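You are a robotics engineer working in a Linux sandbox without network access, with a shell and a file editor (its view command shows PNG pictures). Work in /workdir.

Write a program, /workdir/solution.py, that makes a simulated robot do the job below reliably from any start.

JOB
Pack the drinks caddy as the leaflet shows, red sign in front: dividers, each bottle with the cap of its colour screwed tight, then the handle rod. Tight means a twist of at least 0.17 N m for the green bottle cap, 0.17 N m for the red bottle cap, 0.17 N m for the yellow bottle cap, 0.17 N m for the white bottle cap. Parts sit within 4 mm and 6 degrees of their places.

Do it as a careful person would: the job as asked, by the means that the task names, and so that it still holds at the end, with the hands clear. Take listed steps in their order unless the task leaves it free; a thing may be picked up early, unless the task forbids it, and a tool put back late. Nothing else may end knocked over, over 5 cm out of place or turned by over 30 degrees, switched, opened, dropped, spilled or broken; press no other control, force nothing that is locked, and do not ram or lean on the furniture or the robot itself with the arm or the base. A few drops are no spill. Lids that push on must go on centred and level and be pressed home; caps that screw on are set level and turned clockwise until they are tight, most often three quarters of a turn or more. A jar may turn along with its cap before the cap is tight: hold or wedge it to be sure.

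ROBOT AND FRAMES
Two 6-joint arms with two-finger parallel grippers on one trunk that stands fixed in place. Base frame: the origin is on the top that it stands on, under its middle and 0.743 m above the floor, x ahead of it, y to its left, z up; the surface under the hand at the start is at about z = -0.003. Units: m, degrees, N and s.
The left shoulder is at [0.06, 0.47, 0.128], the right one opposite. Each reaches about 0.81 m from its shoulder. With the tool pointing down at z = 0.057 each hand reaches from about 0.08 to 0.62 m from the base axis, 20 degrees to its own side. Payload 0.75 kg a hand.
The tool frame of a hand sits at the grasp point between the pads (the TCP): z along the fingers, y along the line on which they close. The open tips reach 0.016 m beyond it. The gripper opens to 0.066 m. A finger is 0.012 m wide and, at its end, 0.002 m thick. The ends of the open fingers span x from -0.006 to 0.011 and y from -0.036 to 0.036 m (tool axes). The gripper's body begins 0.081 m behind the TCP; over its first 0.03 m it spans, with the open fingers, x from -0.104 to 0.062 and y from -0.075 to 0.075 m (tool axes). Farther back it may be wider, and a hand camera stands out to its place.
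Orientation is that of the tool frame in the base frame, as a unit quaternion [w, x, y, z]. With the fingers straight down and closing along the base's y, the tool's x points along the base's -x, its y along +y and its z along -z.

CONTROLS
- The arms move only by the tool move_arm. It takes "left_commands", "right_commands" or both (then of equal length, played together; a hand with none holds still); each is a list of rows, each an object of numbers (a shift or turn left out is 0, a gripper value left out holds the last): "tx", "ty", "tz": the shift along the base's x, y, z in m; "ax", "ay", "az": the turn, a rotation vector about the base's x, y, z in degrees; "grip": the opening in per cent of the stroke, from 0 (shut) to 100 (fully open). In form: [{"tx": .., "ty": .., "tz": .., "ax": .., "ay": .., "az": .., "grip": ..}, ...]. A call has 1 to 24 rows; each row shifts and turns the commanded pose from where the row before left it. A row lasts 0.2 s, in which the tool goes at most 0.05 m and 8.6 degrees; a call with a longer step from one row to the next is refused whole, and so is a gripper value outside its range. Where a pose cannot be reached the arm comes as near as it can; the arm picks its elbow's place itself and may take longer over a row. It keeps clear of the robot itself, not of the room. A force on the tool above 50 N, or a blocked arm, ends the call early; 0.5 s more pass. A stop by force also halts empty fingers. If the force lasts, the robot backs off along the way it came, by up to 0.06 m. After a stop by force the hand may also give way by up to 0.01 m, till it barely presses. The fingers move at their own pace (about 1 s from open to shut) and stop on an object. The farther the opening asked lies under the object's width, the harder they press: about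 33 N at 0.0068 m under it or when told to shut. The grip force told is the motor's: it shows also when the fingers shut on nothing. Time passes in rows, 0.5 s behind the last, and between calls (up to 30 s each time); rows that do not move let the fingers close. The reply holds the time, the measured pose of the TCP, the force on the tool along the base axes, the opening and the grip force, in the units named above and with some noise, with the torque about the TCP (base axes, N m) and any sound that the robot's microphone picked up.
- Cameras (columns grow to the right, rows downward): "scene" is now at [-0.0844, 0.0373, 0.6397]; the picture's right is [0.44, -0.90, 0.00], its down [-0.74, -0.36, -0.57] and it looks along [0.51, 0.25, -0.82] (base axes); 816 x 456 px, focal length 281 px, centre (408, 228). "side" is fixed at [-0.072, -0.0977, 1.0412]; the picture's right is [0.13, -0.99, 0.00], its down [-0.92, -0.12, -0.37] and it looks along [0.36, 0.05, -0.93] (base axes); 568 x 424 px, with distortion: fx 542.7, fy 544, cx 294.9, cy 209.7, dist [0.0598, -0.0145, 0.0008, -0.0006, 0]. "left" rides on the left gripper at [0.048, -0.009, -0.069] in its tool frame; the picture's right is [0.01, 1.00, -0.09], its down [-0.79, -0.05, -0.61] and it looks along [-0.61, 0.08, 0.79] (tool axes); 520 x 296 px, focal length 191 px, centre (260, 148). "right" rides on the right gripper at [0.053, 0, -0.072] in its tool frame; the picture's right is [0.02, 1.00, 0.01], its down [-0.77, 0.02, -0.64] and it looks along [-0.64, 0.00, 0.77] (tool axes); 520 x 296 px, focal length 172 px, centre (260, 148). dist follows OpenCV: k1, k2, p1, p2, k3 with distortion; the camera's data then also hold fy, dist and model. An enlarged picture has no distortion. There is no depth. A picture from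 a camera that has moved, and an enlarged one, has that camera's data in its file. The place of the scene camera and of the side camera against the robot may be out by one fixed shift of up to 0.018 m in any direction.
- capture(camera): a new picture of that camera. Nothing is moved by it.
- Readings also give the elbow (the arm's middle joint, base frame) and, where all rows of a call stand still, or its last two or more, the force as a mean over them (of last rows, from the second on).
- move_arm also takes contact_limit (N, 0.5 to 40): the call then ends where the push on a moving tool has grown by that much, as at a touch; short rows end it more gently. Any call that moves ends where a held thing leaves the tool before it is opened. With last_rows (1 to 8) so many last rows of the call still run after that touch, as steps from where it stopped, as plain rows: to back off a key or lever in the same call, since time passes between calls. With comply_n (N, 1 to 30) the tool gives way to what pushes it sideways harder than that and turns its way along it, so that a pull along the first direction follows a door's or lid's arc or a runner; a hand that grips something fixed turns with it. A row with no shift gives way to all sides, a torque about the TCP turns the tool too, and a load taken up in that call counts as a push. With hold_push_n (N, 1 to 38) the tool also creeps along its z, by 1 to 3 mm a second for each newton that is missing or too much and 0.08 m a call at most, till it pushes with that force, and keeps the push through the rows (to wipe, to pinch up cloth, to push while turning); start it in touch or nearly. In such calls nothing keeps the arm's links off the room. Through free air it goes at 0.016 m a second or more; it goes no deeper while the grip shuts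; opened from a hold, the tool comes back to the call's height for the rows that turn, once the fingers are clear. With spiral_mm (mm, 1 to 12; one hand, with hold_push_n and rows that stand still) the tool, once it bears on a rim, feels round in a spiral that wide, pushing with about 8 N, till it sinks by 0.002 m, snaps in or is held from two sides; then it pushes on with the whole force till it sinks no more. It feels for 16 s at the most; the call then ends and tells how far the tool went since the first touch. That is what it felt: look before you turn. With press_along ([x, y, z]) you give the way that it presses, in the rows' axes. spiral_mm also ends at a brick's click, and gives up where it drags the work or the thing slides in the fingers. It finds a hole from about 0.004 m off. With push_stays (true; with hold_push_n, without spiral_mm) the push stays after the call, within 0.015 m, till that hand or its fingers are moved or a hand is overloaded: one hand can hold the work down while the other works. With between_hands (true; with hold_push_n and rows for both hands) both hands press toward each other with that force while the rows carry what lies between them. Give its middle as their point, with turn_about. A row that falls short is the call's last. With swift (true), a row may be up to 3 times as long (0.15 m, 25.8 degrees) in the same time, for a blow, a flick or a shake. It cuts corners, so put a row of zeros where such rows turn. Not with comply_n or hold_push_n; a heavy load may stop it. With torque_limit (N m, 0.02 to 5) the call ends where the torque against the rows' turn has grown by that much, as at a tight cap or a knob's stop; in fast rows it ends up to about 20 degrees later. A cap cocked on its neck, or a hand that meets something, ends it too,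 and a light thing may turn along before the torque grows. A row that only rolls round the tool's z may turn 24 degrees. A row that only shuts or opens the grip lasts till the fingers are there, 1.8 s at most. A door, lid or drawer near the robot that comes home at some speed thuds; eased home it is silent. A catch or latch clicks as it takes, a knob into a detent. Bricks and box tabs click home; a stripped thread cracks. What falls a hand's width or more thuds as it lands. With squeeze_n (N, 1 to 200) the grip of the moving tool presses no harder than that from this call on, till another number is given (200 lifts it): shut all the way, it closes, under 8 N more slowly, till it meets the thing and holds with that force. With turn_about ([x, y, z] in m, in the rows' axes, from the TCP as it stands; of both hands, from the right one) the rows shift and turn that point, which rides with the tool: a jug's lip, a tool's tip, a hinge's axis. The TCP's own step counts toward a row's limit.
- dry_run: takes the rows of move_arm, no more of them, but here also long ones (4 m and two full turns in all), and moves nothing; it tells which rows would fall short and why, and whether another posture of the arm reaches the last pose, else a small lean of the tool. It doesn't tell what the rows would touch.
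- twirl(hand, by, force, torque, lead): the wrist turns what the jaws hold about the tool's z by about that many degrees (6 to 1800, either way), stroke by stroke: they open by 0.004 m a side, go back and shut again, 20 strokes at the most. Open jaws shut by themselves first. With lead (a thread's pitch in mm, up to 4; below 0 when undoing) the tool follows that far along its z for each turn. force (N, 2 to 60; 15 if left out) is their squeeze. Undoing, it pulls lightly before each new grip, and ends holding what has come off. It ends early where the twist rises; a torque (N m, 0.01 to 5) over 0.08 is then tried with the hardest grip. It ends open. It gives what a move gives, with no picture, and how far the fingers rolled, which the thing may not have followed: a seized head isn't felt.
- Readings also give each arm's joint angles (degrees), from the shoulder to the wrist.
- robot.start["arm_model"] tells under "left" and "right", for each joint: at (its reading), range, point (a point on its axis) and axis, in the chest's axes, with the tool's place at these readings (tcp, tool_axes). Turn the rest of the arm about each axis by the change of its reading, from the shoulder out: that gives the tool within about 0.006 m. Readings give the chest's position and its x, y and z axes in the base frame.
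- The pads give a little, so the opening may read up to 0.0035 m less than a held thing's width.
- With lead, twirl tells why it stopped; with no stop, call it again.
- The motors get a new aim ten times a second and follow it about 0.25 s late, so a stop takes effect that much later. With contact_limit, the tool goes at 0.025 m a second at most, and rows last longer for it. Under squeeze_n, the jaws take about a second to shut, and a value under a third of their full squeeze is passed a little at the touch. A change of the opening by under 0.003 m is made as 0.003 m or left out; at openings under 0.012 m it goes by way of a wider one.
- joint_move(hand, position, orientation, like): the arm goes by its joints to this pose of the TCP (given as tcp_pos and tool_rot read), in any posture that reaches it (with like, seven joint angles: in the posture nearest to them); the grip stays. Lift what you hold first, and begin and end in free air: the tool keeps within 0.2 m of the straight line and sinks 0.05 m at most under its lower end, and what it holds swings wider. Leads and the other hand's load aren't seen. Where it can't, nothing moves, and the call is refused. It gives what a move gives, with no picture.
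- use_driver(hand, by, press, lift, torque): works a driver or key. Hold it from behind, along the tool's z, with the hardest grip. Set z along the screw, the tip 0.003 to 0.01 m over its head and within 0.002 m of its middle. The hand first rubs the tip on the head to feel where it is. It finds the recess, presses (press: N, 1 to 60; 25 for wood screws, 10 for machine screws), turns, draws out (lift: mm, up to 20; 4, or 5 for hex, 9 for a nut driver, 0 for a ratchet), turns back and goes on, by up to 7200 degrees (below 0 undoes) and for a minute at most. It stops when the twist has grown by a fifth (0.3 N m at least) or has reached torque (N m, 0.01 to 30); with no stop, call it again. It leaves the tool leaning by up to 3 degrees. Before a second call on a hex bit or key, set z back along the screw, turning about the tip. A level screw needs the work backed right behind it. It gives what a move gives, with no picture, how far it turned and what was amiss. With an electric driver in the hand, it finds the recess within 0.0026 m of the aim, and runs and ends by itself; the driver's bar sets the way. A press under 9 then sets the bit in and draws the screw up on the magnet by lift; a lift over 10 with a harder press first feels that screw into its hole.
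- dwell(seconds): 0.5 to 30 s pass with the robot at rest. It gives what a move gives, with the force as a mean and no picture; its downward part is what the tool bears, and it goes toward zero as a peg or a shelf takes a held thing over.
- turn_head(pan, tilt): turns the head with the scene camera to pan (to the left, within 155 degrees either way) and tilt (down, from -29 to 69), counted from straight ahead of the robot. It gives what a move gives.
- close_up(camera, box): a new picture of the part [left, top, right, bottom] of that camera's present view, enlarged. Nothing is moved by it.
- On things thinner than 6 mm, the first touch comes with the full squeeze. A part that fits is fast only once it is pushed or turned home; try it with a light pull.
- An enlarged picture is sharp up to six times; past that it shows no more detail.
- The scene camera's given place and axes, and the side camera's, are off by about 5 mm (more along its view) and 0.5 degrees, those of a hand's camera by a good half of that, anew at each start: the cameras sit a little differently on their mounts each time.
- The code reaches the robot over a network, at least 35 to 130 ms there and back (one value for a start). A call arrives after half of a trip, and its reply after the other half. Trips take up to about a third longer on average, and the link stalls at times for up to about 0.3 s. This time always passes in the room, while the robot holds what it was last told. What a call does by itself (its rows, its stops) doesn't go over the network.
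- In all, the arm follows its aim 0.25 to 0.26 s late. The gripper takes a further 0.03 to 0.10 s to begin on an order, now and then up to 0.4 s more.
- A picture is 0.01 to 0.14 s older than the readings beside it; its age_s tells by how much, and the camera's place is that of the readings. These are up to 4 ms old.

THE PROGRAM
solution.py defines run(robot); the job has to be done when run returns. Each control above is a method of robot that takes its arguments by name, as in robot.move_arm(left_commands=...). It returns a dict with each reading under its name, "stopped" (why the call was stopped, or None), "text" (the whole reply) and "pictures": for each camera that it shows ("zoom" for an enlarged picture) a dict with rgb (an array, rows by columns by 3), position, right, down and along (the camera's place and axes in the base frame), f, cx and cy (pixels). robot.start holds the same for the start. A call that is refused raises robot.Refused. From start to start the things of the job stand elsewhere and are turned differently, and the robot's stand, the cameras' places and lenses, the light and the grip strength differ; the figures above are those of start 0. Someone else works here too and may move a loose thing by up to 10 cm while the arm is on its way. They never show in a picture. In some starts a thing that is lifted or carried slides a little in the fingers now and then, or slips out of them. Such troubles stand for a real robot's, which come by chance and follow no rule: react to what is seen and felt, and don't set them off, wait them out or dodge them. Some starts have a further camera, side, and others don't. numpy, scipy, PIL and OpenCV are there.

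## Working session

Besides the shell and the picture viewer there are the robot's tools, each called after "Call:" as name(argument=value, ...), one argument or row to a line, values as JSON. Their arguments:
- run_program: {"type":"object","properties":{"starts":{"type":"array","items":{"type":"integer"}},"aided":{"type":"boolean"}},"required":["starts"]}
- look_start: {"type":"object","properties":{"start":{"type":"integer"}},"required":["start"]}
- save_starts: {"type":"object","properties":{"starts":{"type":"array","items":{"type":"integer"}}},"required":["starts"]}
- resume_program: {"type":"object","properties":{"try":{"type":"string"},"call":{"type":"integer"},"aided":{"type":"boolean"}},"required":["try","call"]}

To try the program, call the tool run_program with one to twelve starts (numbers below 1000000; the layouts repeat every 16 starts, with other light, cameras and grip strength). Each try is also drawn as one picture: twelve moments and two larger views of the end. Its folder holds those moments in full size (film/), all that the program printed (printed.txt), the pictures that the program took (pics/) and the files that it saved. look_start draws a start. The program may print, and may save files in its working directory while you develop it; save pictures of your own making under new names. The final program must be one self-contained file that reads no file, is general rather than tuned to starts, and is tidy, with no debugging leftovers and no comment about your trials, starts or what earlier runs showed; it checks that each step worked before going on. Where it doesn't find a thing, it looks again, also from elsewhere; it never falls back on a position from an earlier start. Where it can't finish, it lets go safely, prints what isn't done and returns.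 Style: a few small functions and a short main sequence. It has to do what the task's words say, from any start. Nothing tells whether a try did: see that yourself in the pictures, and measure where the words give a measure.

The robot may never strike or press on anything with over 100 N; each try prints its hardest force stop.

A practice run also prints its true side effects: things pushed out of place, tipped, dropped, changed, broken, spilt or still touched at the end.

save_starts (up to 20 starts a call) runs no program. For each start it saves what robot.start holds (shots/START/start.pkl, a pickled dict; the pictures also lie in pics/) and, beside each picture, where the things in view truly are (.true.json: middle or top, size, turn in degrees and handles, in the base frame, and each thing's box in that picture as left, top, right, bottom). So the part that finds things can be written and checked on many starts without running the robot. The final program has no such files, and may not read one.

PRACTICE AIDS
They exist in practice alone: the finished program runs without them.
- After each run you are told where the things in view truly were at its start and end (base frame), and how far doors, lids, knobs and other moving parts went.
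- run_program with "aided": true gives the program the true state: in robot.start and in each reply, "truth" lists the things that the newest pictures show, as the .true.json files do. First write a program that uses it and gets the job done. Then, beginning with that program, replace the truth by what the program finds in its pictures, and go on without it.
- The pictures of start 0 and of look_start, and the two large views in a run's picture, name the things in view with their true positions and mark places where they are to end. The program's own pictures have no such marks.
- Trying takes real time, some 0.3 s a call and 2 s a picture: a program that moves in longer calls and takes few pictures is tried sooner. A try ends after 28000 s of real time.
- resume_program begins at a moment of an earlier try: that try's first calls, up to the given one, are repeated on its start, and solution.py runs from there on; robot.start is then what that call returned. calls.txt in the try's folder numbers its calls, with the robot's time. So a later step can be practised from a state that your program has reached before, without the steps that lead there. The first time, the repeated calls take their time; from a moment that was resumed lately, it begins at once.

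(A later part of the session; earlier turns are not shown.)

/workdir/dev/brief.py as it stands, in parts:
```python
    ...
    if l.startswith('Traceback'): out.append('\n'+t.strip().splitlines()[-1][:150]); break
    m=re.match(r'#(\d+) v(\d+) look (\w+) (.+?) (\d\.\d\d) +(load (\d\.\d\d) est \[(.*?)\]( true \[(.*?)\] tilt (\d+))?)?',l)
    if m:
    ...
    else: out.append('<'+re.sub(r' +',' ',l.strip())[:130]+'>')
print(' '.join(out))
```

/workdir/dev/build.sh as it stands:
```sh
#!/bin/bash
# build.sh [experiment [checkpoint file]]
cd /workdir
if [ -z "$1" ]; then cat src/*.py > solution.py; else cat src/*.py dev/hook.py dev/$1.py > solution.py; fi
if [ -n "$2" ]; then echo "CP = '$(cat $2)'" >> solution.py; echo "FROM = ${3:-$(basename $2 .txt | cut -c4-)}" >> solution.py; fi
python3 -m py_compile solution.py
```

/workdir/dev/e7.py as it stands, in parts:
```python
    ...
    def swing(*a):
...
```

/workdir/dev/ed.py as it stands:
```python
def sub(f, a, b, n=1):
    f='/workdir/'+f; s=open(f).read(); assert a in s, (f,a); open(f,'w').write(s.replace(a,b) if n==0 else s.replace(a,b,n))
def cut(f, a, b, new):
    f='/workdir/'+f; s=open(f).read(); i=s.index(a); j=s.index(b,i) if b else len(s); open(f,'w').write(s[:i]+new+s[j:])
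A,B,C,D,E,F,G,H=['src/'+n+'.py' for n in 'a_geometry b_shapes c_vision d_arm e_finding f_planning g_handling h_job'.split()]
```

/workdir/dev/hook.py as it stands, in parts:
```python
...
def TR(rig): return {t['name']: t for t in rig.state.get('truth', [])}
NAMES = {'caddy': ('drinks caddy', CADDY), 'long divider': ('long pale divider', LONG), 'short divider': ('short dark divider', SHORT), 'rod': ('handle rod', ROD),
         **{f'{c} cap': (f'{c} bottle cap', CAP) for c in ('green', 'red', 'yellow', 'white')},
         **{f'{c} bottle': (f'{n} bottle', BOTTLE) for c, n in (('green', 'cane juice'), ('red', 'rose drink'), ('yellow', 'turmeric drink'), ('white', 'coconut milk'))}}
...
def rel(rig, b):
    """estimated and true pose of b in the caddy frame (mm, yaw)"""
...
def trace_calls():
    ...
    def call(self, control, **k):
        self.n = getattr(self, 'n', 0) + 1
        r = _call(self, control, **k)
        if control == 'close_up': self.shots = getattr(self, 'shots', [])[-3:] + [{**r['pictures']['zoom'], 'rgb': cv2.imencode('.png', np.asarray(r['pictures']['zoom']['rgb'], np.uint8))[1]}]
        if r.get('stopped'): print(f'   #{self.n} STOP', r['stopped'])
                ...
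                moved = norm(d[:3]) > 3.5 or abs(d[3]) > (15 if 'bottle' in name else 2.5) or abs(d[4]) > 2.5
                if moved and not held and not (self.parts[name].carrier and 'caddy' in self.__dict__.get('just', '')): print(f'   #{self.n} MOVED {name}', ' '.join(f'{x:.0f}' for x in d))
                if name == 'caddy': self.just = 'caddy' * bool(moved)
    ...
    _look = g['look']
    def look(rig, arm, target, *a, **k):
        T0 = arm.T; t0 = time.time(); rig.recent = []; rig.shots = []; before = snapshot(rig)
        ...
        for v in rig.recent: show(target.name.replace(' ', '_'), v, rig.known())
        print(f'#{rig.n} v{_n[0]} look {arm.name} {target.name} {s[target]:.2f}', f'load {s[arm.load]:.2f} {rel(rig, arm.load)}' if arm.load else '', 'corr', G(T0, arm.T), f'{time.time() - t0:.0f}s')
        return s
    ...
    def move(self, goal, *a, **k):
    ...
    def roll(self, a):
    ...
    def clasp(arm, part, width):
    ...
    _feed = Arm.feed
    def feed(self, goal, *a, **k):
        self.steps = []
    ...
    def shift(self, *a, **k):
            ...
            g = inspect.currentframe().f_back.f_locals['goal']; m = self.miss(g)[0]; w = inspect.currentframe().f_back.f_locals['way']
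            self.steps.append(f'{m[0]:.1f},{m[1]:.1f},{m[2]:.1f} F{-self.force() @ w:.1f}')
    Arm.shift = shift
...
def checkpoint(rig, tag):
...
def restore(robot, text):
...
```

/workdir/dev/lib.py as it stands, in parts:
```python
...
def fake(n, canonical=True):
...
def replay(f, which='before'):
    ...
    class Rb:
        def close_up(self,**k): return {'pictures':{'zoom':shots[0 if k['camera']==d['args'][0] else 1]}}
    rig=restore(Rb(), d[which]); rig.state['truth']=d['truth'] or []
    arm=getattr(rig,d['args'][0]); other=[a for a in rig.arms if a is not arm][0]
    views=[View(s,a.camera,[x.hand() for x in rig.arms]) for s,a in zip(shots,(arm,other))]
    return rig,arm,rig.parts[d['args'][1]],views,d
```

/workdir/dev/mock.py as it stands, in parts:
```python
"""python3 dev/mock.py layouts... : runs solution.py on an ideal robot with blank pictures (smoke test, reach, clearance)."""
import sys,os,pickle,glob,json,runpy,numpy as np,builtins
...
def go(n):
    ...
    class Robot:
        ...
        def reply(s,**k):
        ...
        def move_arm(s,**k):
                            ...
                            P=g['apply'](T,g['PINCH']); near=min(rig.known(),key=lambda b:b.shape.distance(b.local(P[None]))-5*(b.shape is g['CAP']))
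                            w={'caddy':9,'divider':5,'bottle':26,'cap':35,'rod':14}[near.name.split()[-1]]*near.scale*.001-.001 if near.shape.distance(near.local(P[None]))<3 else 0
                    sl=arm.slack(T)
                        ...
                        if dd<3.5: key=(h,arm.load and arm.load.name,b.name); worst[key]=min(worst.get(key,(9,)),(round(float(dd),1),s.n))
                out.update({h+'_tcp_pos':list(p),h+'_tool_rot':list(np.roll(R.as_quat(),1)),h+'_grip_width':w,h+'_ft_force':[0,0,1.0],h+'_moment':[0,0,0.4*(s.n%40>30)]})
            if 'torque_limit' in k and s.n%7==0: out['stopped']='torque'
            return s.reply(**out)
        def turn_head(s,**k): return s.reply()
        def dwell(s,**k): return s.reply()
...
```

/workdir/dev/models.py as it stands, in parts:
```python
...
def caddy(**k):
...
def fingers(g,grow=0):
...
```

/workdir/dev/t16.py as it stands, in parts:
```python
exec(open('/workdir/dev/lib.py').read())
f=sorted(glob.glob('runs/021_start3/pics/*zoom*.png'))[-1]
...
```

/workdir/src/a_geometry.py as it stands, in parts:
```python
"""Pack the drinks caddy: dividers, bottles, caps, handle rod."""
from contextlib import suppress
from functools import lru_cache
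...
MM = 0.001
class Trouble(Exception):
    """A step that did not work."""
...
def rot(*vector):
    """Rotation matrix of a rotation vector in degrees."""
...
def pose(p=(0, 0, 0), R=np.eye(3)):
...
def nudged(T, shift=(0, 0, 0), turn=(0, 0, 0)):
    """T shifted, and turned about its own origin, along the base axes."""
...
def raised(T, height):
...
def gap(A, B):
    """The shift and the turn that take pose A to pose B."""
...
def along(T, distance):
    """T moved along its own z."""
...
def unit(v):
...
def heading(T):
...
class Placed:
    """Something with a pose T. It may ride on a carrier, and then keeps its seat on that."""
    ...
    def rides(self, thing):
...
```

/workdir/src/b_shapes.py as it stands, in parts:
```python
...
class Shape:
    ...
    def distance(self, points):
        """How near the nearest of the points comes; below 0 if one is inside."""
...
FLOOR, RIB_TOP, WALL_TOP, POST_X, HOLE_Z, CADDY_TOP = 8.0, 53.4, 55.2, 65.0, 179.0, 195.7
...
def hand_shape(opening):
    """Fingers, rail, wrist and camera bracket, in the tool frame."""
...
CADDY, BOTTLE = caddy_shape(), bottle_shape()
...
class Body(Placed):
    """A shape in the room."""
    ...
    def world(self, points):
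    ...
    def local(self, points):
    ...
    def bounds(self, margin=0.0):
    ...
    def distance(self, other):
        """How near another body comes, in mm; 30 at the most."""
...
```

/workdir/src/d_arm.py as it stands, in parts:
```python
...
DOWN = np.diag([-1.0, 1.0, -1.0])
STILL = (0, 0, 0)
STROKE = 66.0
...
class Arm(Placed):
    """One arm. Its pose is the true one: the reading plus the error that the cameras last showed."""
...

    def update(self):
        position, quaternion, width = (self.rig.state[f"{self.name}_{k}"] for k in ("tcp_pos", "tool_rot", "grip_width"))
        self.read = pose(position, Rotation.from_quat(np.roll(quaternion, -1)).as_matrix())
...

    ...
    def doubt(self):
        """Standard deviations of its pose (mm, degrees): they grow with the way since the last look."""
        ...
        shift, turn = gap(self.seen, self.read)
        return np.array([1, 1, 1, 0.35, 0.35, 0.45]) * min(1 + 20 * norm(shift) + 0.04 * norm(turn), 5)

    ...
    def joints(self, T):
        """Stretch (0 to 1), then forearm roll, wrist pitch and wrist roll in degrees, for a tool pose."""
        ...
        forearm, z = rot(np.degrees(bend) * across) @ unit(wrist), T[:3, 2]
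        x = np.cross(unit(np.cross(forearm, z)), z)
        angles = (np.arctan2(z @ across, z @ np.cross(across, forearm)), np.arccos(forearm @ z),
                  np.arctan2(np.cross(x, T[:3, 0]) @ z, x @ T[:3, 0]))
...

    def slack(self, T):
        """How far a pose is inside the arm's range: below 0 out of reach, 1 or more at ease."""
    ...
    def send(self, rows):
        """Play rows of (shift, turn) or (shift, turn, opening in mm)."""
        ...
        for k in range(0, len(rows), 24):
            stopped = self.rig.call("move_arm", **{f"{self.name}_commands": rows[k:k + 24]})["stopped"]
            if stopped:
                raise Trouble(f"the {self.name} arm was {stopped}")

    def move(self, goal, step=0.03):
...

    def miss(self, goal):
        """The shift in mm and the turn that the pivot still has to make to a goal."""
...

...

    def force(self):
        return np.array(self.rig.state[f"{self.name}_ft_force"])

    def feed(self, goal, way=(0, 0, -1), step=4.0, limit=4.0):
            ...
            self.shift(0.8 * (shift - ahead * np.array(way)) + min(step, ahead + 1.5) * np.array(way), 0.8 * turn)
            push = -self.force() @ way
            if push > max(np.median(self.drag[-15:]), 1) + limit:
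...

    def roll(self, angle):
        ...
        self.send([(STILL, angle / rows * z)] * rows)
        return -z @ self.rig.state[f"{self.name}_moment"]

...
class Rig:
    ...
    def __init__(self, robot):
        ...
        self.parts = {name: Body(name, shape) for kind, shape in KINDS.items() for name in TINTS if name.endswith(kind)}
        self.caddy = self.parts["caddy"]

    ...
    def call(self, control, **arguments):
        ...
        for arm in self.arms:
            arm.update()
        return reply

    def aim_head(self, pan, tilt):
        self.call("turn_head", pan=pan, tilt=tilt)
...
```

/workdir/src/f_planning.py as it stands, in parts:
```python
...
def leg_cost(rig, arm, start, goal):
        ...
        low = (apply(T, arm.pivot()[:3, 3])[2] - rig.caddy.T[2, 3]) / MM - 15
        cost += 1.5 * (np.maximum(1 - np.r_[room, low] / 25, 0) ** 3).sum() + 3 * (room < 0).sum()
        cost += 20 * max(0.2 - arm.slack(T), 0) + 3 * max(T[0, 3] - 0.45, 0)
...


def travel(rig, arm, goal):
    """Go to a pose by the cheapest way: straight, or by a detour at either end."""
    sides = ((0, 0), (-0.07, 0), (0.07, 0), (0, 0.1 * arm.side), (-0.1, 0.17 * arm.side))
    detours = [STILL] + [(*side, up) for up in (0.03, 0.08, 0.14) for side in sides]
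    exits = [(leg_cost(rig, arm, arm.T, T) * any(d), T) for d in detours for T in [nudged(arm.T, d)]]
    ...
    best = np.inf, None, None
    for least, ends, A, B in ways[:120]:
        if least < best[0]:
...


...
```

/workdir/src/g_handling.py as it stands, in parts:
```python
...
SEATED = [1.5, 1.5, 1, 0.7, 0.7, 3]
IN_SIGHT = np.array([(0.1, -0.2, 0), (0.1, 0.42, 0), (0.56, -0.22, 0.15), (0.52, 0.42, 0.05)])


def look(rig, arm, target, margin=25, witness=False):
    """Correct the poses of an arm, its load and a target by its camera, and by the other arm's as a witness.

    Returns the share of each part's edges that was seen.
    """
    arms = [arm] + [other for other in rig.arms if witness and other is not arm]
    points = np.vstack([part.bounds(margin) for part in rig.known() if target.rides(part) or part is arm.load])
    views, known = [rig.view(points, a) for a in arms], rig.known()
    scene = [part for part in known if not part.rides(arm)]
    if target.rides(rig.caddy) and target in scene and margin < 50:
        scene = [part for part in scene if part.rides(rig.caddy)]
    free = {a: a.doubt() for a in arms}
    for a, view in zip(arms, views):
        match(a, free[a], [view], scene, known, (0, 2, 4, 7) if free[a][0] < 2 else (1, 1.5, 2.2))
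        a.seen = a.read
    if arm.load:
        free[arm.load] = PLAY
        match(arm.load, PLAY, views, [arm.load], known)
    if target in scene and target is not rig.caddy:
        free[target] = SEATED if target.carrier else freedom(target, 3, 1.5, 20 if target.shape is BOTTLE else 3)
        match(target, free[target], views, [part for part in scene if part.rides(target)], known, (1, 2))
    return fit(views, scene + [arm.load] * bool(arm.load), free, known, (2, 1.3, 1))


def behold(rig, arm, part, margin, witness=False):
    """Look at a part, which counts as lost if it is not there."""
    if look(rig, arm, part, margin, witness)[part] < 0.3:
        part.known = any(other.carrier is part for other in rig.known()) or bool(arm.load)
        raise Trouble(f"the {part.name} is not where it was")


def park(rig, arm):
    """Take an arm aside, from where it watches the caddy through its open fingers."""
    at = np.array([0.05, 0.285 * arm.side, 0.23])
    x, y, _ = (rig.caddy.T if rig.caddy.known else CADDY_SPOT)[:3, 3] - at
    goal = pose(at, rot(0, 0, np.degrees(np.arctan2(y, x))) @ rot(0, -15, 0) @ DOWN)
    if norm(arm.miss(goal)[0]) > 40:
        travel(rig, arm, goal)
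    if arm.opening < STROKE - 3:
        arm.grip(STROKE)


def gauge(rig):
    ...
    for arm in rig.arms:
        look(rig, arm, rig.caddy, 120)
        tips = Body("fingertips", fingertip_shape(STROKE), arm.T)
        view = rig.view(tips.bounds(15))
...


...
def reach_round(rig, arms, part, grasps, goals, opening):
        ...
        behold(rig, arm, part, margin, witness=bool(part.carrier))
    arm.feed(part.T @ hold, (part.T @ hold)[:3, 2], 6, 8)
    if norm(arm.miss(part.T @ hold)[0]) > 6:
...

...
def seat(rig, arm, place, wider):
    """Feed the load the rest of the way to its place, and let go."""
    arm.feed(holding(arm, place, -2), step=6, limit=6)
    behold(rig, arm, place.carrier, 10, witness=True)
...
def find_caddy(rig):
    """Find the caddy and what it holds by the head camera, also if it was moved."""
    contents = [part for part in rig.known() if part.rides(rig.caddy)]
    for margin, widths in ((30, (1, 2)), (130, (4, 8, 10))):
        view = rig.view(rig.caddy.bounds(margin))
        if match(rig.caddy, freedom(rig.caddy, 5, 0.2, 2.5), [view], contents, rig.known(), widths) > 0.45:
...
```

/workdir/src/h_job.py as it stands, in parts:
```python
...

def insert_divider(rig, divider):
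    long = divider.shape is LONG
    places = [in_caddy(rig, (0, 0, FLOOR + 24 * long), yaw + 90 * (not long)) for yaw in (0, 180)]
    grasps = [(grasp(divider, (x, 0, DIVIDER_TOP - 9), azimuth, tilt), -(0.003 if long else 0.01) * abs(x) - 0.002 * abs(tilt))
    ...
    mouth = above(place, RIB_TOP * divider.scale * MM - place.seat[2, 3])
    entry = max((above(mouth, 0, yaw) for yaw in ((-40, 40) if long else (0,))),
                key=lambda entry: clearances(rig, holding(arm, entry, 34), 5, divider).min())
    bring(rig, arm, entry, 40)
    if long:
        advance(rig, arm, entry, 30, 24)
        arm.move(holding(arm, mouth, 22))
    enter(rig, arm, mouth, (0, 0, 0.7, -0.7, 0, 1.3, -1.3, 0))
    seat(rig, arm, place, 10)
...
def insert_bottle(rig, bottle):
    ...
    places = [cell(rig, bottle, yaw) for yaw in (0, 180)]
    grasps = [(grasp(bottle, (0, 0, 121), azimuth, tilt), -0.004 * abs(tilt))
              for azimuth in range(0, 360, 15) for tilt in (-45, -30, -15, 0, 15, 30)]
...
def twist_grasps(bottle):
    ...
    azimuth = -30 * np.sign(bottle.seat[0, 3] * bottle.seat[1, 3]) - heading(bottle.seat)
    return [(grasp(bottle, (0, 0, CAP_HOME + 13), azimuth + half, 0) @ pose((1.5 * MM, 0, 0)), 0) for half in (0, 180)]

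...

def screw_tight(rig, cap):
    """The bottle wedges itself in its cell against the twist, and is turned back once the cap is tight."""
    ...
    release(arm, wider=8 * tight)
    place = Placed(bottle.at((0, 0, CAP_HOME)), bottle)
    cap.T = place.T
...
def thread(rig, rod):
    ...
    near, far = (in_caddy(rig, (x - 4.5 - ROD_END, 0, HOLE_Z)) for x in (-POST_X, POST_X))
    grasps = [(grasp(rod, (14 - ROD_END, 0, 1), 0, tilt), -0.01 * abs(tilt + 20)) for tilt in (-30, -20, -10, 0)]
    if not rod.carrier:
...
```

```bash
cd /workdir && python3 - <<'E'
exec(open('/workdir/dev/ed.py').read())
sub(F,"+ 3 * (room < 0).sum()","+ 40 * (room < 0).sum()")
sub(F,"""    sides = ((0, 0), (-0.07, 0), (0.07, 0), (0, 0.1 * arm.side), (-0.1, 0.17 * arm.side))
    detours = [STILL] + [(*side, up) for up in (0.03, 0.08, 0.14) for side in sides]""","""    sides = ((0, 0), (-0.06, 0), (0.06, 0), (-0.11, 0), (0.11, 0), (0, 0.1 * arm.side), (-0.11, 0.17 * arm.side))
    detours = [(*side, up) for up in (0, 0.04, 0.09, 0.14) for side in sides]""")
sub(F,"ways[:120]","ways[:250]")
sub(D,'''        return np.array([1, 1, 1, 0.35, 0.35, 0.45]) * min(1 + 20 * norm(shift) + 0.04 * norm(turn), 5)''','''        way = 20 * norm(shift) + 0.04 * norm(turn)
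        return np.array([1, 1, 1, 0.35, 0.35, 0.45]) * (min(1 + way, 5) if way > 0.04 or self.opening < STROKE - 3 else 0.1)''')
cut(G,"def look(","def park",'''def look(rig, arm, target, margin=25, witness=False):
    """Correct the poses of an arm, its load and a target by its camera, and by the other arm's as a witness.

    A witness that has stood still also tells how the caddy has moved. Returns the share of each part's edges seen.
    """
    arms = [other for other in rig.arms if witness and other is not arm] + [arm]
    points = np.vstack([part.bounds(margin) for part in rig.known() if target.rides(part) or part is arm.load])
    views, known = [rig.view(points, a) for a in arms], rig.known()
    scene, held = ([part for part in known if part.rides(arm) == flag] for flag in (False, True))
    if target.rides(rig.caddy) and target in scene and margin < 50:
        scene = [part for part in scene if part.rides(rig.caddy)]
    free = {a: a.doubt() for a in arms}
    for a, view in zip(arms, views):
        if free[a][0] < 1 and witness and rig.caddy in scene:
            free[rig.caddy] = SLIDING
            match(rig.caddy, SLIDING, [view], scene, known, (0, 2, 5, 12))
        else:
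            free[a] = np.maximum(free[a], 0.35)
            match(a, free[a], [view], scene, known, (0, 2, 4) if free[a][0] < 2 else (1, 1.5, 2.2))
        a.seen = a.read
    if held:
        free[arm.load] = PLAY
        match(arm.load, PLAY, views, held, known, (0, 1, 2, 4))
    if target in scene and target is not rig.caddy:
        free[target] = SEATED if target.carrier else freedom(target, 3, 1.5, 20 if target.shape is BOTTLE else 3)
        match(target, free[target], views, [part for part in scene if part.rides(target)], known, (1, 2))
    return fit(views, scene + held, free, known, (2, 1.3, 1))


def behold(rig, arm, part, margin, witness=False):
    """Look at a part. If the pictures do not show what is expected, nothing is learnt from them."""
    before = {thing: thing.T for thing in [*rig.arms, *rig.known()]}
    shares = look(rig, arm, part, margin, witness)
    if min(shares["all"] / 0.85, shares[part] / 0.65, shares[arm.load or part] / 0.5) < rig.clarity:
        for thing, T in before.items():
            thing.T = T
        part.known = bool(arm.load) or any(other.carrier for other in rig.known() if other.rides(part))
        raise Trouble(f"the {part.name} is not as expected")


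''')
sub(G,"IN_SIGHT = ","SLIDING = [2, 2, 0, 0, 0, 1.2]\nIN_SIGHT = ")
sub(G,"        look(rig, arm, rig.caddy, 120)\n","        rig.clarity = min(rig.clarity, look(rig, arm, rig.caddy, 120)[rig.caddy] + 0.02)\n")
sub(D,'''        self.caddy = self.parts["caddy"]''','''        self.caddy, self.clarity = self.parts["caddy"], 0.62''')
sub(G,'''also if it was moved."""
''','''also if it was moved."""
    for arm in rig.arms:
        arm.seen = None
''')
sub(G,"holding(arm, place, -2), step=6, limit=6","holding(arm, place, 0.5), step=6, limit=6")
sub(H,'''    entry = max((above(mouth, 0, yaw) for yaw in ((-40, 40) if long else (0,))),
                key=lambda entry: clearances(rig, holding(arm, entry, 34), 5, divider).min())
    bring(rig, arm, entry, 40)
    if long:
        advance(rig, arm, entry, 30, 24)
        arm.move(holding(arm, mouth, 22))
''','''    side = max((-1, 1), key=lambda e: clearances(rig, holding(arm, above(mouth, 0, 45 * e), 40), 5, divider).min())
    bring(rig, arm, above(mouth, 0, 45 * side * long), 44)
    for yaw, short in ((30, 38), (21, 32), (12, 26), (3, 21)) if long else ():
        advance(rig, arm, above(mouth, 0, yaw * side), short)
''')
sub(H,"def insert_divider(rig, divider):\n",'def insert_divider(rig, divider):\n    """The long divider only just fits between the posts: it comes in at an angle and is turned there."""\n')
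sub(H,"(0, 0, 121)","(0, 0, 122)")
sub('dev/hook.py',"if moved and not held and not (self.parts[name].carrier and 'caddy' in self.__dict__.get('just', '')):","if moved and not held and (not self.parts[name].carrier or abs(d[4]) > 5):")
sub('dev/hook.py',"look {arm.name} {target.name} {s[target]:.2f}'","look {arm.name} {target.name} {s[target]:.2f}' + (f' ALL{s[\"all\"]:.2f}' if s['all'] < 0.58 else '')")
sub('dev/lib.py',"shots[0 if k['camera']==d['args'][0] else 1]","shots[-1 if k['camera']==d['args'][0] else 0]")
sub('dev/lib.py',"zip(shots,(arm,other))","zip(shots[::-1],(arm,other))")
sub('dev/brief.py',r"(\d\.\d\d) +(load",r"(\d\.\d\d(?: ALL\S+)?) +(load")
sub('dev/brief.py',"print(' '.join(out))","""s=' '.join(out); s=re.sub(r' ok\\b','',s); s=re.sub(r'<#(\\d+) MOVED ',r'<#\\1 ',s); s=re.sub(r'<grip ([\\d.]+)>',r'g\\1',s)
print('\\n'.join(l[:900] for l in s.splitlines()))""")
E
cat > dev/e11.py <<'E'
def twist_test(rig, colour, depth, limit):
    cap, bottle = rig.parts[f"{colour} cap"], rig.parts[f"{colour} bottle"]; opening=35*cap.scale+7
    arm, _, _ = reach_round(rig, [rig.right], bottle, twist_grasps(bottle), [bottle], opening + 2)
    P0=arm.read
    def st(tag):
        T=TR(rig); c,b,k=T.get(NAMES[cap.name][0]),T.get(NAMES[bottle.name][0]),T.get('drinks caddy')
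        f=lambda v:','.join(f'{x:.0f}' for x in v)
        return f"{tag} F{f(arm.force())} p{f(gap(P0,arm.read)[0]*1000)} c{c and f(np.array(c['centre'])*1000)} t{b and b['tilt']}" + (f" b{b and b['yaw']} K{k and f([*np.array(k['centre'][:2])*1000,k['yaw']])}" if tag=='open' else '')
    print('TW',st('open')); turned=20
    for k in range(26):
        arm.roll(-turned); arm.grip(0); s=st(f'w{arm.opening:.0f}')
        arm.send([((0,0,-depth*MM),STILL)]); s+=st(' |press'); turned=0; m=[0]
        while turned<40 and m[-1]<limit:
            step=min(40-turned, 10 if max(m)<0.16 else 2.5); m.append(_roll0(arm,step)); turned+=step
        s+=' M '+' '.join(f'{x*100:.0f}' for x in m[1:])+st(' |')
        arm.send([((0,0,depth*MM),STILL)])
        if m[-1]>=limit: arm.roll(-17)
        arm.grip(opening); print('TW',k,s,'|',st('open'))
        if m[-1]>=limit or abs(heading(rig.caddy.T)-TR(rig)['drinks caddy']['yaw'])>15: break
    release(arm,wider=0); behold(rig,arm,bottle,30,True); print('TW',rel(rig,bottle),rel(rig,cap))
_roll0=Arm.roll
trace_calls()
@guarded
def run(robot):
    rig = restore(robot, CP)
    twist_test(rig,'green',8,0.4); checkpoint(rig,'tw1')
    twist_test(rig,'white',14,0.4); checkpoint(rig,'tw2')
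E
dev/build.sh e11 runs/024_start4/cp_11.txt
```

```text
(no output)
```

Call:
resume_program(
  try="024_start4",
  call=729,
  aided=true,
)

```text
start 4: the program ran to its end; ended at 1098 s after 362 calls; force stops 0; side effects: none; picture: runs/025_start4/film.png
truly, at the start (base frame, m): drinks caddy middle [0.233, -0.001, 0.087], turned -91.0 degrees; long pale divider middle [0.252, 0.296, 0.036], turned -174.0 degrees; short dark divider middle [0.258, 0.23, 0.036], turned 99.0 degrees; cane juice bottle middle [0.393, -0.082, 0.058], turned 5.0 degrees; rose drink bottle middle [0.454, -0.054, 0.058], turned 38.0 degrees; turmeric drink bottle middle [0.484, 0.011, 0.058], turned -94.0 degrees; coconut milk bottle middle [0.389, 0.022, 0.058], turned -129.0 degrees; handle rod middle [0.221, 0.353, 0.019], turned -6.0 degrees; green bottle cap middle [0.201, 0.137, 0.013], turned -11.0 degrees; red bottle cap middle [0.33, 0.201, 0.013], turned -7.0 degrees; yellow bottle cap middle [0.29, 0.168, 0.013], turned -68.0 degrees; white bottle cap middle [0.248, 0.151, 0.013], turned 42.0 degrees; divider board middle [0.255, 0.263, 0.008], turned 6.0 degrees; bottle tray middle [0.425, -0.018, 0.002], turned -85.0 degrees; packed snack box middle [0.616, 0.276, 0.228], turned -68.0 degrees; packed snack box middle [0.627, 0.278, 0.17], turned -71.0 degrees
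truly, at the end (base frame, m): drinks caddy middle [0.166, -0.061, 0.087], turned -126.0 degrees; long pale divider middle [0.166, -0.061, 0.033], turned 54.0 degrees; short dark divider middle [0.166, -0.061, 0.033], turned -36.0 degrees; cane juice bottle middle [0.163, -0.023, 0.06], turned 48.0 degrees; rose drink bottle middle [0.128, -0.074, 0.06], turned -126.0 degrees; turmeric drink bottle middle [0.205, -0.056, 0.06], turned -126.0 degrees; coconut milk bottle middle [0.168, -0.102, 0.06], turned -134.0 degrees; handle rod middle [0.219, 0.356, 0.019], turned -6.0 degrees; green bottle cap middle [0.163, -0.023, 0.113], turned -13.0 degrees; red bottle cap middle [0.128, -0.074, 0.119], turned 177.0 degrees; yellow bottle cap middle [0.205, -0.056, 0.119], turned 180.0 degrees; white bottle cap middle [0.168, -0.102, 0.116], turned -143.0 degrees; divider board middle [0.254, 0.266, 0.008], turned 6.0 degrees; bottle tray middle [0.425, -0.018, 0.002], turned -85.0 degrees
```

```bash
cd /workdir; grep "^TW\|STOP\|SOUND\|Error\|look" runs/025_start4/log.txt | cut -c1-200 | awk 'NR<8 || NR>18 || NR%4==0' | sed 's/ |press/ |/; s/open//' 
```

```text
#739 v2 look right green bottle 0.77  corr [ 3.39 -0.98  1.87] [ 0.2  -0.34 -0.01] 3s
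#742 v4 look right green bottle 0.68  corr [ 0.45 -0.01  0.36] [-0.14  0.05 -0.31] 2s
TW  F1,2,2 p0,0,0 c155,-17,119 t0 b91.0 K180,-44,-88
TW 0 w32 F-1,-5,-0 p0,0,-2 c157,-17,119 t0 | F0,2,11 p1,2,-2 c157,-15,119 t0 M 6 2 9 5 | F2,5,12 p3,2,-2 c158,-14,119 t0 |  F-1,-2,-2 p2,-0,-2 c156,-17,119 t0 b89.0 K180,-44,-88
TW 1 w31 F-1,-4,0 p0,-2,-4 c157,-17,119 t0 | F1,4,13 p1,1,-5 c158,-14,118 t0 M 2 6 6 4 | F1,5,12 p1,2,-5 c158,-13,118 t0 |  F-1,-2,-2 p-0,-1,-5 c156,-16,118 t0 b86.0 K180,-44,-88
TW 2 w31 F-2,-8,1 p-1,-2,-4 c156,-15,118 t0 | F1,2,13 p-1,1,-4 c156,-13,118 t0 M 6 4 4 7 | F-1,-2,6 p-1,2,-5 c157,-12,118 t0 |  F-0,-3,-1 p-1,-2,-4 c157,-17,118 t0 b87.0 K180,-44,-88
TW 3 w32 F-2,-6,-0 p0,-2,-5 c157,-17,118 t0 | F-1,2,9 p0,1,-5 c157,-13,118 t0 M 6 5 6 5 | F1,7,11 p-0,2,-5 c157,-12,118 t0 |  F-0,-3,-1 p-1,-1,-5 c156,-16,118 t0 b87.0 K180,-44,-88
TW 4 w32 F-2,-7,1 p-1,-1,-5 c156,-16,118 t0 | F1,5,12 p-0,1,-5 c156,-14,118 t0 M 4 5 9 8 | F1,4,10 p-1,3,-5 c156,-12,118 t1 |  F-1,-2,-1 p-1,-1,-5 c154,-13,117 t0 b85.0 K180,-44,-88
TW 8 w31 F-2,-7,-0 p-1,-1,-6 c155,-15,117 t0 | F1,1,11 p-1,1,-6 c156,-14,116 t0 M 3 4 10 10 | F2,3,10 p-1,2,-6 c156,-12,116 t1 |  F-1,-7,-2 p-1,-1,-5 c158,-17,116 t0 b78.0 K183,-48,-90
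TW 12 w32 F-1,-6,2 p1,-2,-4 c156,-17,115 t0 | F1,3,14 p1,0,-5 c157,-15,115 t0 M 3 7 4 9 | F-1,-2,6 p0,1,-4 c156,-14,116 t1 |  F-2,-6,-2 p0,-1,-4 c156,-17,115 t0 b73.0 K179,-48,-95
TW 15 w32 F1,2,1 p0,-0,-4 c156,-15,115 t0 | F1,3,14 p1,1,-5 c156,-14,114 t0 M 5 8 6 10 | F-0,-4,7 p-1,2,-5 c155,-14,114 t1 |  F-1,-4,-1 p-1,-0,-4 c156,-16,114 t0 b73.0 K178,-47,-96
TW 16 w32 F-2,-8,0 p-1,-1,-4 c156,-16,114 t1 | F1,3,14 p0,1,-5 c156,-14,114 t0 M 7 15 10 21 | F0,-1,6 p1,1,-5 c157,-14,114 t1 |  F-0,-2,-2 p0,-1,-5 c156,-16,114 t0 b71.0 K177,-49,-97
TW 17 w33 F-2,-7,-0 p-0,-2,-4 c156,-16,114 t0 | F2,2,14 p0,-0,-5 c156,-15,114 t0 M 8 9 9 12 | F-1,-4,8 p-1,0,-5 c155,-14,114 t1 |  F-1,-4,-1 p-1,-1,-5 c156,-16,114 t0 b73.0 K177,-48,-97
TW 18 w33 F-3,-6,0 p-1,-1,-5 c155,-15,114 t0 | F1,2,14 p-0,-0,-5 c155,-14,114 t0 M 16 12 15 7 3 11 10 9 9 6 9 13 17 | F0,3,9 p-1,2,-6 c156,-12,114 t1 |  F-2,-5,-1 p-1,-0,-5 c156,-16,113 t0 b7
TW 19 w33 F-2,-8,0 p-1,-2,-5 c155,-15,113 t1 | F1,2,13 p0,-0,-5 c156,-14,113 t0 M 16 20 21 19 21 20 20 25 25 29 29 32 33 | F2,5,10 p-2,2,-6 c155,-12,113 t1 |  F-1,-5,-1 p-3,-2,-5 c154,-18,113
#956 v6 look right green bottle 0.74  corr [-1.11  1.62  0.17] [-0.41 -0.28  0.1 ] 3s
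TW est [-29.48 -24.07  64.61 -11.73] true [-29.91 -24.44  65.   -12.  ] tilt 0 est [-29.34 -24.09 122.   -40.99] true [-29.91 -24.44 118.   -74.  ] tilt 0
#961 v8 look right white bottle 0.54 ALL0.58  corr [-1.53  0.03  0.38] [1.04 0.19 0.61] 4s
#965 v10 look right white bottle 0.55  corr [ 1.22 -1.07 -0.86] [ 0.13  0.02 -0.45] 3s
TW  F-0,1,4 p0,0,0 c184,-88,119 t0 b-107.0 K168,-54,-108
TW 0 w32 F-0,-1,3 p1,-1,-1 c184,-88,119 t0 | F-0,-2,25 p2,3,-2 c186,-85,119 t0 M 5 2 6 5 | F0,1,21 p1,3,-2 c187,-86,119 t1 |  F0,0,0 p2,-2,-1 c185,-92,119 t0 b-109.0 K168,-53,-108
TW 1 w31 F-2,-5,-0 p0,-3,-3 c184,-91,119 t0 | F2,0,20 p2,1,-4 c185,-87,118 t0 M 8 7 6 5 | F-0,2,17 p1,2,-4 c186,-87,118 t0 |  F0,2,0 p1,-3,-3 c184,-94,118 t0 b-108.0 K168,-55,-109
TW 2 w31 F-2,-3,-1 p0,-3,-4 c182,-93,118 t0 | F0,1,18 p2,2,-5 c184,-88,118 t0 M 5 5 4 6 | F1,2,17 p3,3,-5 c185,-88,118 t1 |  F1,1,1 p1,-2,-4 c182,-95,118 t0 b-108.0 K167,-56,-109
TW 3 w32 F-1,-3,0 p-0,-3,-4 c181,-94,118 t0 | F-1,0,19 p2,2,-4 c183,-90,118 t0 M 4 2 7 6 | F-1,-1,16 p2,3,-4 c183,-88,117 t0 |  F0,1,1 p0,-2,-4 c181,-94,118 t0 b-108.0 K167,-56,-109
TW 4 w31 F-1,-0,1 p0,-2,-3 c181,-94,118 t0 | F-0,1,20 p2,2,-3 c182,-91,117 t0 M 5 4 6 5 | F-0,-2,17 p3,3,-4 c182,-89,117 t1 |  F1,1,-0 p1,-1,-3 c180,-94,117 t0 b-109.0 K167,-57,-109
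TW 5 w31 F-0,1,0 p1,-2,-3 c181,-95,117 t1 | F0,1,19 p2,1,-4 c182,-92,117 t1 M 7 5 5 5 | F0,1,18 p3,3,-4 c182,-89,117 t0 |  F1,2,1 p1,-2,-4 c179,-95,117 t0 b-113.0 K167,-57,-110
TW 6 w32 F-1,-5,-0 p0,-3,-5 c180,-96,117 t1 | F0,0,20 p2,1,-5 c182,-91,117 t1 M 5 6 9 8 | F1,-0,17 p2,3,-5 c182,-89,117 t0 |  F-3,-5,-3 p0,-5,-4 c178,-96,117 t0 b-123.0 K166,-60,-111
TW 7 w32 F-2,-7,-1 p-1,-4,-4 c180,-97,117 t1 | F-0,-0,20 p2,1,-4 c182,-92,117 t1 M 2 14 21 23 23 27 21 | F2,1,17 p1,3,-5 c180,-89,116 t1 |  F-1,1,-0 p-1,-1,-4 c177,-96,117 t0 b-123.0 K167,-62
TW 8 w32 F-2,-5,-0 p-1,-3,-4 c178,-97,117 t1 | F-0,-2,22 p1,2,-4 c180,-92,117 t1 M 9 10 21 25 27 27 25 | F1,2,14 p2,3,-5 c180,-89,117 t2 |  F0,1,2 p-1,-2,-3 c178,-98,117 t3 b-133.0 K170,-63,-
TW 9 w32 F-2,-2,1 p-1,-2,-4 c177,-99,116 t0 | F0,-2,20 p1,1,-4 c179,-95,116 t0 M 6 10 16 20 11 14 17 | F-1,-5,17 p2,2,-4 c177,-91,117 t3 |  F1,1,1 p-0,-1,-3 c175,-98,116 t0 b-123.0 K170,-61,-
TW 10 w32 F-1,-2,2 p-2,-2,-3 c176,-99,116 t0 | F-0,-1,18 p-1,0,-3 c177,-96,116 t0 M 6 4 8 10 | F-1,-4,17 p2,1,-3 c178,-92,116 t3 |  F-0,1,1 p-1,-2,-3 c173,-98,116 t0 b-122.0 K170,-61,-123
TW 11 w31 F-1,-5,0 p-2,-2,-4 c175,-99,116 t1 | F0,-2,12 p-1,0,-4 c176,-96,116 t1 M 8 7 12 10 | F2,-1,12 p1,1,-4 c175,-92,116 t3 |  F1,1,1 p-3,-1,0 c168,-102,116 t0 b-134.0 K166,-61,-126
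#1091 v12 look right white bottle 0.49 ALL0.55  corr [-0.1   0.69  0.72] [-0.52 -0.28 -0.32] 4s
TW est [33.02 23.58 60.61 -4.12] true [31.99 25.72 65.   -8.  ] tilt 0 est [ 31.12  24.34 120.07  -3.89] true [ 31.99  25.72 121.   -17.  ] tilt 0
```

```bash
cd /workdir && cat > dev/t17.py <<'E'
exec(open('/workdir/dev/lib.py').read())
for n in (4,):
    rig=fake(n); c=rig.caddy; print('scale',c.scale, rig.state['arm_model']['left']['range'])
    for k,xy in CELLS.items():
        b=rig.parts[k+' bottle']; b.carrier=c; b.seat=in_caddy(rig,(*xy,FLOOR)).seat
    for k in CELLS:
        b=rig.parts[k+' bottle']
        for tw,ho in (rig.arms,rig.arms[::-1]):
            for hold,_ in twist_grasps(b):
                Ts=[b.T@hold@pose(R=rot(0,0,a)) for a in (-20,-10,0,10,20)]; sl=min(map(tw.slack,Ts))
                if sl<0: continue
                H=[Body('',hand_shape(42),T) for T in Ts]; res=[]
                for z in (68,80,100):
                    for az in (0,180):
                        for tilt in range(0,91,5):
                            t=-tilt*ho.side*(1 if az==0 else -1)
                            T=c.T@grasp(c,(-ho.side*(POST_X+1),0,z),az,t); h=Body('',hand_shape(30),T)
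                            res.append((round(min(min(h.distance(x),x.shape.distance(x.local(h.world(h.shape.skin)))) for x in H)),z,az,tilt,round(float(ho.slack(T)),2),round(float(h.world(h.shape.corners)[:,2].min())*1000),np.round(ho.joints(T)[1:]).tolist()))
                ok=[r for r in res if r[4]>0.1 and r[5]>25]
                print(k,'twist by',tw.name,'roll',round(tw.joints(Ts[2])[3]),f'slack {sl:.1f}',[max((r for r in ok if r[2]==az),default=None) for az in (0,180)], '\n    flat',[r for r in res if r[3] in(60,75) and r[1]==80 and r[2]==(0 if ho.side>0 else 180)])
E
python3 dev/t17.py
```

```text
scale 0.931899641577061 [[-175.0, 175.0], [-104.0, 70.0], [0.0, 0.0], [2.0, 178.0], [-175.0, 175.0], [-105.0, 126.0], [-175.0, 175.0]]
green twist by left roll 42 slack 1.8 [(30, 68, 0, 45, 0.27, 50, [89.0, 21.0, 69.0]), (3, 68, 180, 45, 0.26, 50, [86.0, 20.0, -107.0])] 
    flat [(26, 80, 180, 60, -0.61, 62, [125.0, 35.0, -149.0]), (30, 80, 180, 75, -0.96, 37, [139.0, 61.0, -168.0])]
green twist by left roll -138 slack 0.3 [(30, 100, 0, 50, 0.21, 80, [92.0, 23.0, 67.0]), (30, 100, 180, 50, 0.28, 80, [89.0, 23.0, -110.0])] 
    flat [(30, 80, 180, 60, -0.61, 62, [125.0, 35.0, -149.0]), (30, 80, 180, 75, -0.96, 37, [139.0, 61.0, -168.0])]
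green twist by right roll 18 slack 2.4 [(-20, 100, 0, 45, 0.17, 80, [-59.0, 18.0, 74.0]), (18, 68, 180, 40, 0.13, 50, [-53.0, 18.0, -112.0])] 
    flat [(-3, 80, 0, 60, -0.76, 62, [-130.0, 29.0, 147.0]), (24, 80, 0, 75, -1.17, 37, [-147.0, 52.0, 166.0])]
red twist by left roll -19 slack 0.4 [(21, 68, 0, 45, 0.27, 50, [89.0, 21.0, 69.0]), (-19, 68, 180, 45, 0.26, 50, [86.0, 20.0, -107.0])] 
    flat [(-3, 80, 180, 60, -0.61, 62, [125.0, 35.0, -149.0]), (23, 80, 180, 75, -0.96, 37, [139.0, 61.0, -168.0])]
red twist by right roll 136 slack 0.5 [(30, 100, 0, 50, 0.14, 80, [-85.0, 18.0, 100.0]), (30, 100, 180, 50, 0.14, 80, [-89.0, 18.0, -76.0])] 
    flat [(30, 80, 0, 60, -0.76, 62, [-130.0, 29.0, 147.0]), (30, 80, 0, 75, -1.17, 37, [-147.0, 52.0, 166.0])]
red twist by right roll -44 slack 2.5 [(0, 100, 0, 50, 0.14, 80, [-85.0, 18.0, 100.0]), (28, 68, 180, 40, 0.13, 50, [-53.0, 18.0, -112.0])] 
    flat [(25, 80, 0, 60, -0.76, 62, [-130.0, 29.0, 147.0]), (30, 80, 0, 75, -1.17, 37, [-147.0, 52.0, 166.0])]
yellow twist by left roll -13 slack 1.5 [(30, 68, 0, 45, 0.27, 50, [89.0, 21.0, 69.0]), (0, 100, 180, 50, 0.28, 80, [89.0, 23.0, -110.0])] 
    flat [(25, 80, 180, 60, -0.61, 62, [125.0, 35.0, -149.0]), (30, 80, 180, 75, -0.96, 37, [139.0, 61.0, -168.0])]
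yellow twist by right roll 132 slack 0.7 [(4, 100, 0, 50, 0.14, 80, [-85.0, 18.0, 100.0]), (15, 68, 180, 40, 0.13, 50, [-53.0, 18.0, -112.0])] 
    flat [(17, 80, 0, 60, -0.76, 62, [-130.0, 29.0, 147.0]), (29, 80, 0, 75, -1.17, 37, [-147.0, 52.0, 166.0])]
yellow twist by right roll -48 slack 2.1 [(-20, 68, 0, 35, 0.39, 50, [-31.0, 23.0, 47.0]), (16, 100, 180, 50, 0.14, 80, [-89.0, 18.0, -76.0])] 
    flat [(-3, 80, 0, 60, -0.76, 62, [-130.0, 29.0, 147.0]), (23, 80, 0, 75, -1.17, 37, [-147.0, 52.0, 166.0])]
white twist by left roll 45 slack 0.1 [(23, 68, 0, 45, 0.27, 50, [89.0, 21.0, 69.0]), (-19, 68, 180, 45, 0.26, 50, [86.0, 20.0, -107.0])] 
    flat [(-3, 80, 180, 60, -0.61, 62, [125.0, 35.0, -149.0]), (24, 80, 180, 75, -0.96, 37, [139.0, 61.0, -168.0])]
white twist by left roll -134 slack 0.2 [(22, 68, 0, 45, 0.27, 50, [89.0, 21.0, 69.0]), (6, 100, 180, 50, 0.28, 80, [89.0, 23.0, -110.0])] 
    flat [(17, 80, 180, 60, -0.61, 62, [125.0, 35.0, -149.0]), (29, 80, 180, 75, -0.96, 37, [139.0, 61.0, -168.0])]
white twist by right roll 10 slack 2.5 [(0, 100, 0, 50, 0.14, 80, [-85.0, 18.0, 100.0]), (28, 100, 180, 50, 0.14, 80, [-89.0, 18.0, -76.0])] 
    flat [(26, 80, 0, 60, -0.76, 62, [-130.0, 29.0, 147.0]), (30, 80, 0, 75, -1.17, 37, [-147.0, 52.0, 166.0])]
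```

```bash
cd /workdir && python3 - <<'E'
exec(open('/workdir/dev/ed.py').read())
sub(A,"import suppress","import contextmanager, suppress")
sub(D,'''        x = np.cross(unit(np.cross(forearm, z)), z)
        angles = (np.arctan2(z @ across, z @ np.cross(across, forearm)), np.arccos(forearm @ z),''','''        bent = z * np.copysign(1, self.reading("joint angles")[5])
        x = np.cross(unit(np.cross(forearm, bent)), z)
        angles = (np.arctan2(bent @ across, bent @ np.cross(across, forearm)), np.arccos(forearm @ z),''')
sub(D,'''    def update(self):
        position, quaternion, width = (self.rig.state[f"{self.name}_{k}"] for k in ("tcp_pos", "tool_rot", "grip_width"))''','''    def reading(self, name):
        return np.array(self.rig.state[f"{self.name}_{name}"])

    def update(self):
        position, quaternion, width = map(self.reading, ("tcp_pos", "tool_rot", "grip_width"))''')
cut(D,"    def force(self):","    def feed","")
sub(D,"-self.force() @ way",'-self.reading("ft_force") @ way')
sub(D,'''self.rig.state[f"{self.name}_moment"]''','self.reading("moment")')
sub(D,'''    def miss(self''','''    def swing(self, goal, pitch):
        """Go by the joints, to the posture whose wrist is bent by about that much."""
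        T = nudged(goal, *-self.error)
        self.rig.call("joint_move", hand=self.name, position=T[:3, 3].tolist(),
                      orientation=np.roll(Rotation.from_matrix(T[:3, :3]).as_quat(), 1).tolist(),
                      like=[*self.reading("joint angles")[:4].tolist(), 0, pitch, 0])
        self.seen = None

    def miss(self''')
sub(D,'''            stopped = self.rig.call("move_arm", **{f"{self.name}_commands": rows[k:k + 24]})["stopped"]
            if stopped:
                raise Trouble(f"the {self.name} arm was {stopped}")
''','''            self.rig.call("move_arm", **{f"{self.name}_commands": rows[k:k + 24]})
''')
sub(D,'''            arm.update()
        return reply''','''            arm.update()
        if reply["stopped"]:
            raise Trouble(reply["stopped"])
        return reply''')
sub(G,'''from where it watches the caddy through its open fingers."""
''','''unless it grips something. From there it watches the caddy through its open fingers."""
    if arm.reading("grasp_force") > 10:
        return
''')
sub(G,"(part.T @ hold)[:3, 2], 6, 8)","(part.T @ hold)[:3, 2], 6, 11)")
sub(H,"CAP_HOME + 13","CAP_HOME + 16")
cut(H,"def screw_tight","    place = Placed(bottle.at((0, 0, CAP_HOME))",'''@contextmanager
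def braced(rig):
    """The left hand holds the caddy by a post. It comes in level, with its wrist bent up, to leave room above."""
    arm, caddy = rig.left, rig.caddy
    hold = grasp(caddy, (-POST_X - 1.5, 0, 105), 0, -80)
    gate = raised(along(caddy.T @ hold, -0.09), 0.04)
    for other in rig.arms:
        park(rig, other)
    try:
        arm.swing(gate, -55)
        reach_round(rig, [arm], caddy, [(hold, 0)], [caddy], 48)
        clasp(arm, caddy, 31)
        yield
    finally:
        release(arm)
        arm.reach(gate)
        arm.swing(lookout(rig, arm), 80)
        park(rig, arm)


def screw_tight(rig, cap):
    """The bottle wedges itself in its cell against the twist, and is turned back once the cap is tight."""
    arm, bottle, opening = rig.right, cap.carrier, CAP_WIDTH * cap.scale + 7
    turned, tight = 20, False
    with braced(rig):
        reach_round(rig, [arm], bottle, twist_grasps(bottle), [bottle], opening + 2)
        for _ in range(32):
            arm.roll(-turned)
            clasp(arm, cap, CAP_WIDTH)
            turned, tight = stroke(arm)
            if tight:
                arm.roll(-17)
                break
            arm.grip(opening)
        release(arm, wider=8 * tight)
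''')
cut(G,"def park","    if norm(arm.miss(goal)[0]) > 40",'''def lookout(rig, arm):
    """A pose at the side from which an arm's camera watches the caddy."""
    at = np.array([0.05, 0.285 * arm.side, 0.23])
    x, y, _ = (rig.caddy.T if rig.caddy.known else CADDY_SPOT)[:3, 3] - at
    return pose(at, rot(0, 0, np.degrees(np.arctan2(y, x))) @ rot(0, -15, 0) @ DOWN)


def park(rig, arm):
    """Take an arm to its lookout and open its fingers wide, unless it grips something."""
    if arm.reading("grasp_force") > 10:
        return
    goal = lookout(rig, arm)
''')
sub('dev/hook.py',"-self.force() @ w","-self.reading(\"ft_force\") @ w")
sub('dev/hook.py',"""        r = _call(self, control, **k)
""","""        try: r = _call(self, control, **k)
        except Trouble as t: print(f'   #{self.n} STOP'); raise
""")
sub('dev/mock.py',"        def turn_head","""        def joint_move(s,hand,position,orientation,like): return s.reply(**{hand+'_tcp_pos':position,hand+'_tool_rot':orientation,hand+'_joint angles':like})
        def turn_head""")
sub('dev/mock.py',"w={'caddy':9,","w={'caddy':9 if T[2,2]<-.5 else 31,")
sub('dev/mock.py',"h+'_ft_force':[0,0,1.0],","h+'_ft_force':[0,0,1.0],**({h+'_grasp_force':30*(rows[-1]['grip']==0)} if 'grip' in rows[-1] else {}),")
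sub('dev/lib.py',"return {'pictures'","return {'stopped':None,'pictures'")
E
dev/build.sh e10 && (export OMP_NUM_THREADS=1 OPENBLAS_NUM_THREADS=1; time python3 dev/mock.py 4 & python3 dev/mock.py 2; wait); dev/build.sh e10 runs/024_start4/cp_11.txt
```

```text
4 calls 1053 {('right', None, 'yellow cap'): (2.6, 674), ('left', 'rod', 'caddy'): (1.0, 1016), ('left', None, 'caddy'): (2.2, 1019)} []
2 calls 1018 {('left', 'rod', 'caddy'): (3.4, 980)} []
real	0m48.831s
user	0m48.421s
sys	0m0.136s
```

```bash
cd /workdir && sed -i 's/(14 - ROD_END, 0, 1)/(11.5 - ROD_END, 0, 1)/' src/h_job.py && dev/build.sh e10 runs/024_start4/cp_11.txt
```

```text
(no output)
```

Call:
resume_program(
  try="024_start4",
  call=729,
  aided=true,
)

```text
start 4: the program ran to its end; ended at 1901 s after 1153 calls; force stops 0; side effects: none; picture: runs/026_start4/film.png
truly, at the start (base frame, m): drinks caddy middle [0.233, -0.001, 0.087], turned -91.0 degrees; long pale divider middle [0.252, 0.296, 0.036], turned -174.0 degrees; short dark divider middle [0.258, 0.23, 0.036], turned 99.0 degrees; cane juice bottle middle [0.393, -0.082, 0.058], turned 5.0 degrees; rose drink bottle middle [0.454, -0.054, 0.058], turned 38.0 degrees; turmeric drink bottle middle [0.484, 0.011, 0.058], turned -94.0 degrees; coconut milk bottle middle [0.389, 0.022, 0.058], turned -129.0 degrees; handle rod middle [0.221, 0.353, 0.019], turned -6.0 degrees; green bottle cap middle [0.201, 0.137, 0.013], turned -11.0 degrees; red bottle cap middle [0.33, 0.201, 0.013], turned -7.0 degrees; yellow bottle cap middle [0.29, 0.168, 0.013], turned -68.0 degrees; white bottle cap middle [0.248, 0.151, 0.013], turned 42.0 degrees; divider board middle [0.255, 0.263, 0.008], turned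 6.0 degrees; bottle tray middle [0.425, -0.018, 0.002], turned -85.0 degrees; packed snack box middle [0.616, 0.276, 0.228], turned -68.0 degrees; packed snack box middle [0.627, 0.278, 0.17], turned -71.0 degrees
truly, at the end (base frame, m): drinks caddy middle [0.179, -0.048, 0.087], turned -89.0 degrees; long pale divider middle [0.179, -0.047, 0.033], turned 91.0 degrees; short dark divider middle [0.179, -0.048, 0.033], turned 0.0 degrees; cane juice bottle middle [0.155, -0.018, 0.06], turned 90.0 degrees; rose drink bottle middle [0.154, -0.078, 0.06], turned -89.0 degrees; turmeric drink bottle middle [0.203, -0.019, 0.06], turned -90.0 degrees; coconut milk bottle middle [0.205, -0.076, 0.06], turned -91.0 degrees; handle rod middle [0.219, 0.356, 0.019], turned -6.0 degrees; green bottle cap middle [0.155, -0.018, 0.113], turned 25.0 degrees; red bottle cap middle [0.154, -0.078, 0.113], turned -174.0 degrees; yellow bottle cap middle [0.203, -0.019, 0.113], turned -172.0 degrees; white bottle cap middle [0.205, -0.076, 0.113], turned -75.0 degrees; divider board middle [0.254, 0.266, 0.008], turned 6.0 degrees; red checked towel middle [0.167, -0.678, 0.018], its own corners [[0.256, -0.615, 0.006], [0.197, -0.699, -0.004], [0.084, -0.775, -0.004], [0.194, -0.621, 0.015]], 20% lying open
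^^^^^^^^^^^^^^^
  File "solution.py", line 1538, in attempt
    t0 = time.time(); _attempt(rig, step, part, *a)
                      ~~~~~~~~^^^^^^^^^^^^^^^^^^^^^
  File "solution.py", line 1351, in attempt
    raise Trouble(f"giving up on the {part.name}")
<run_path>.Trouble: giving up on the rod
```

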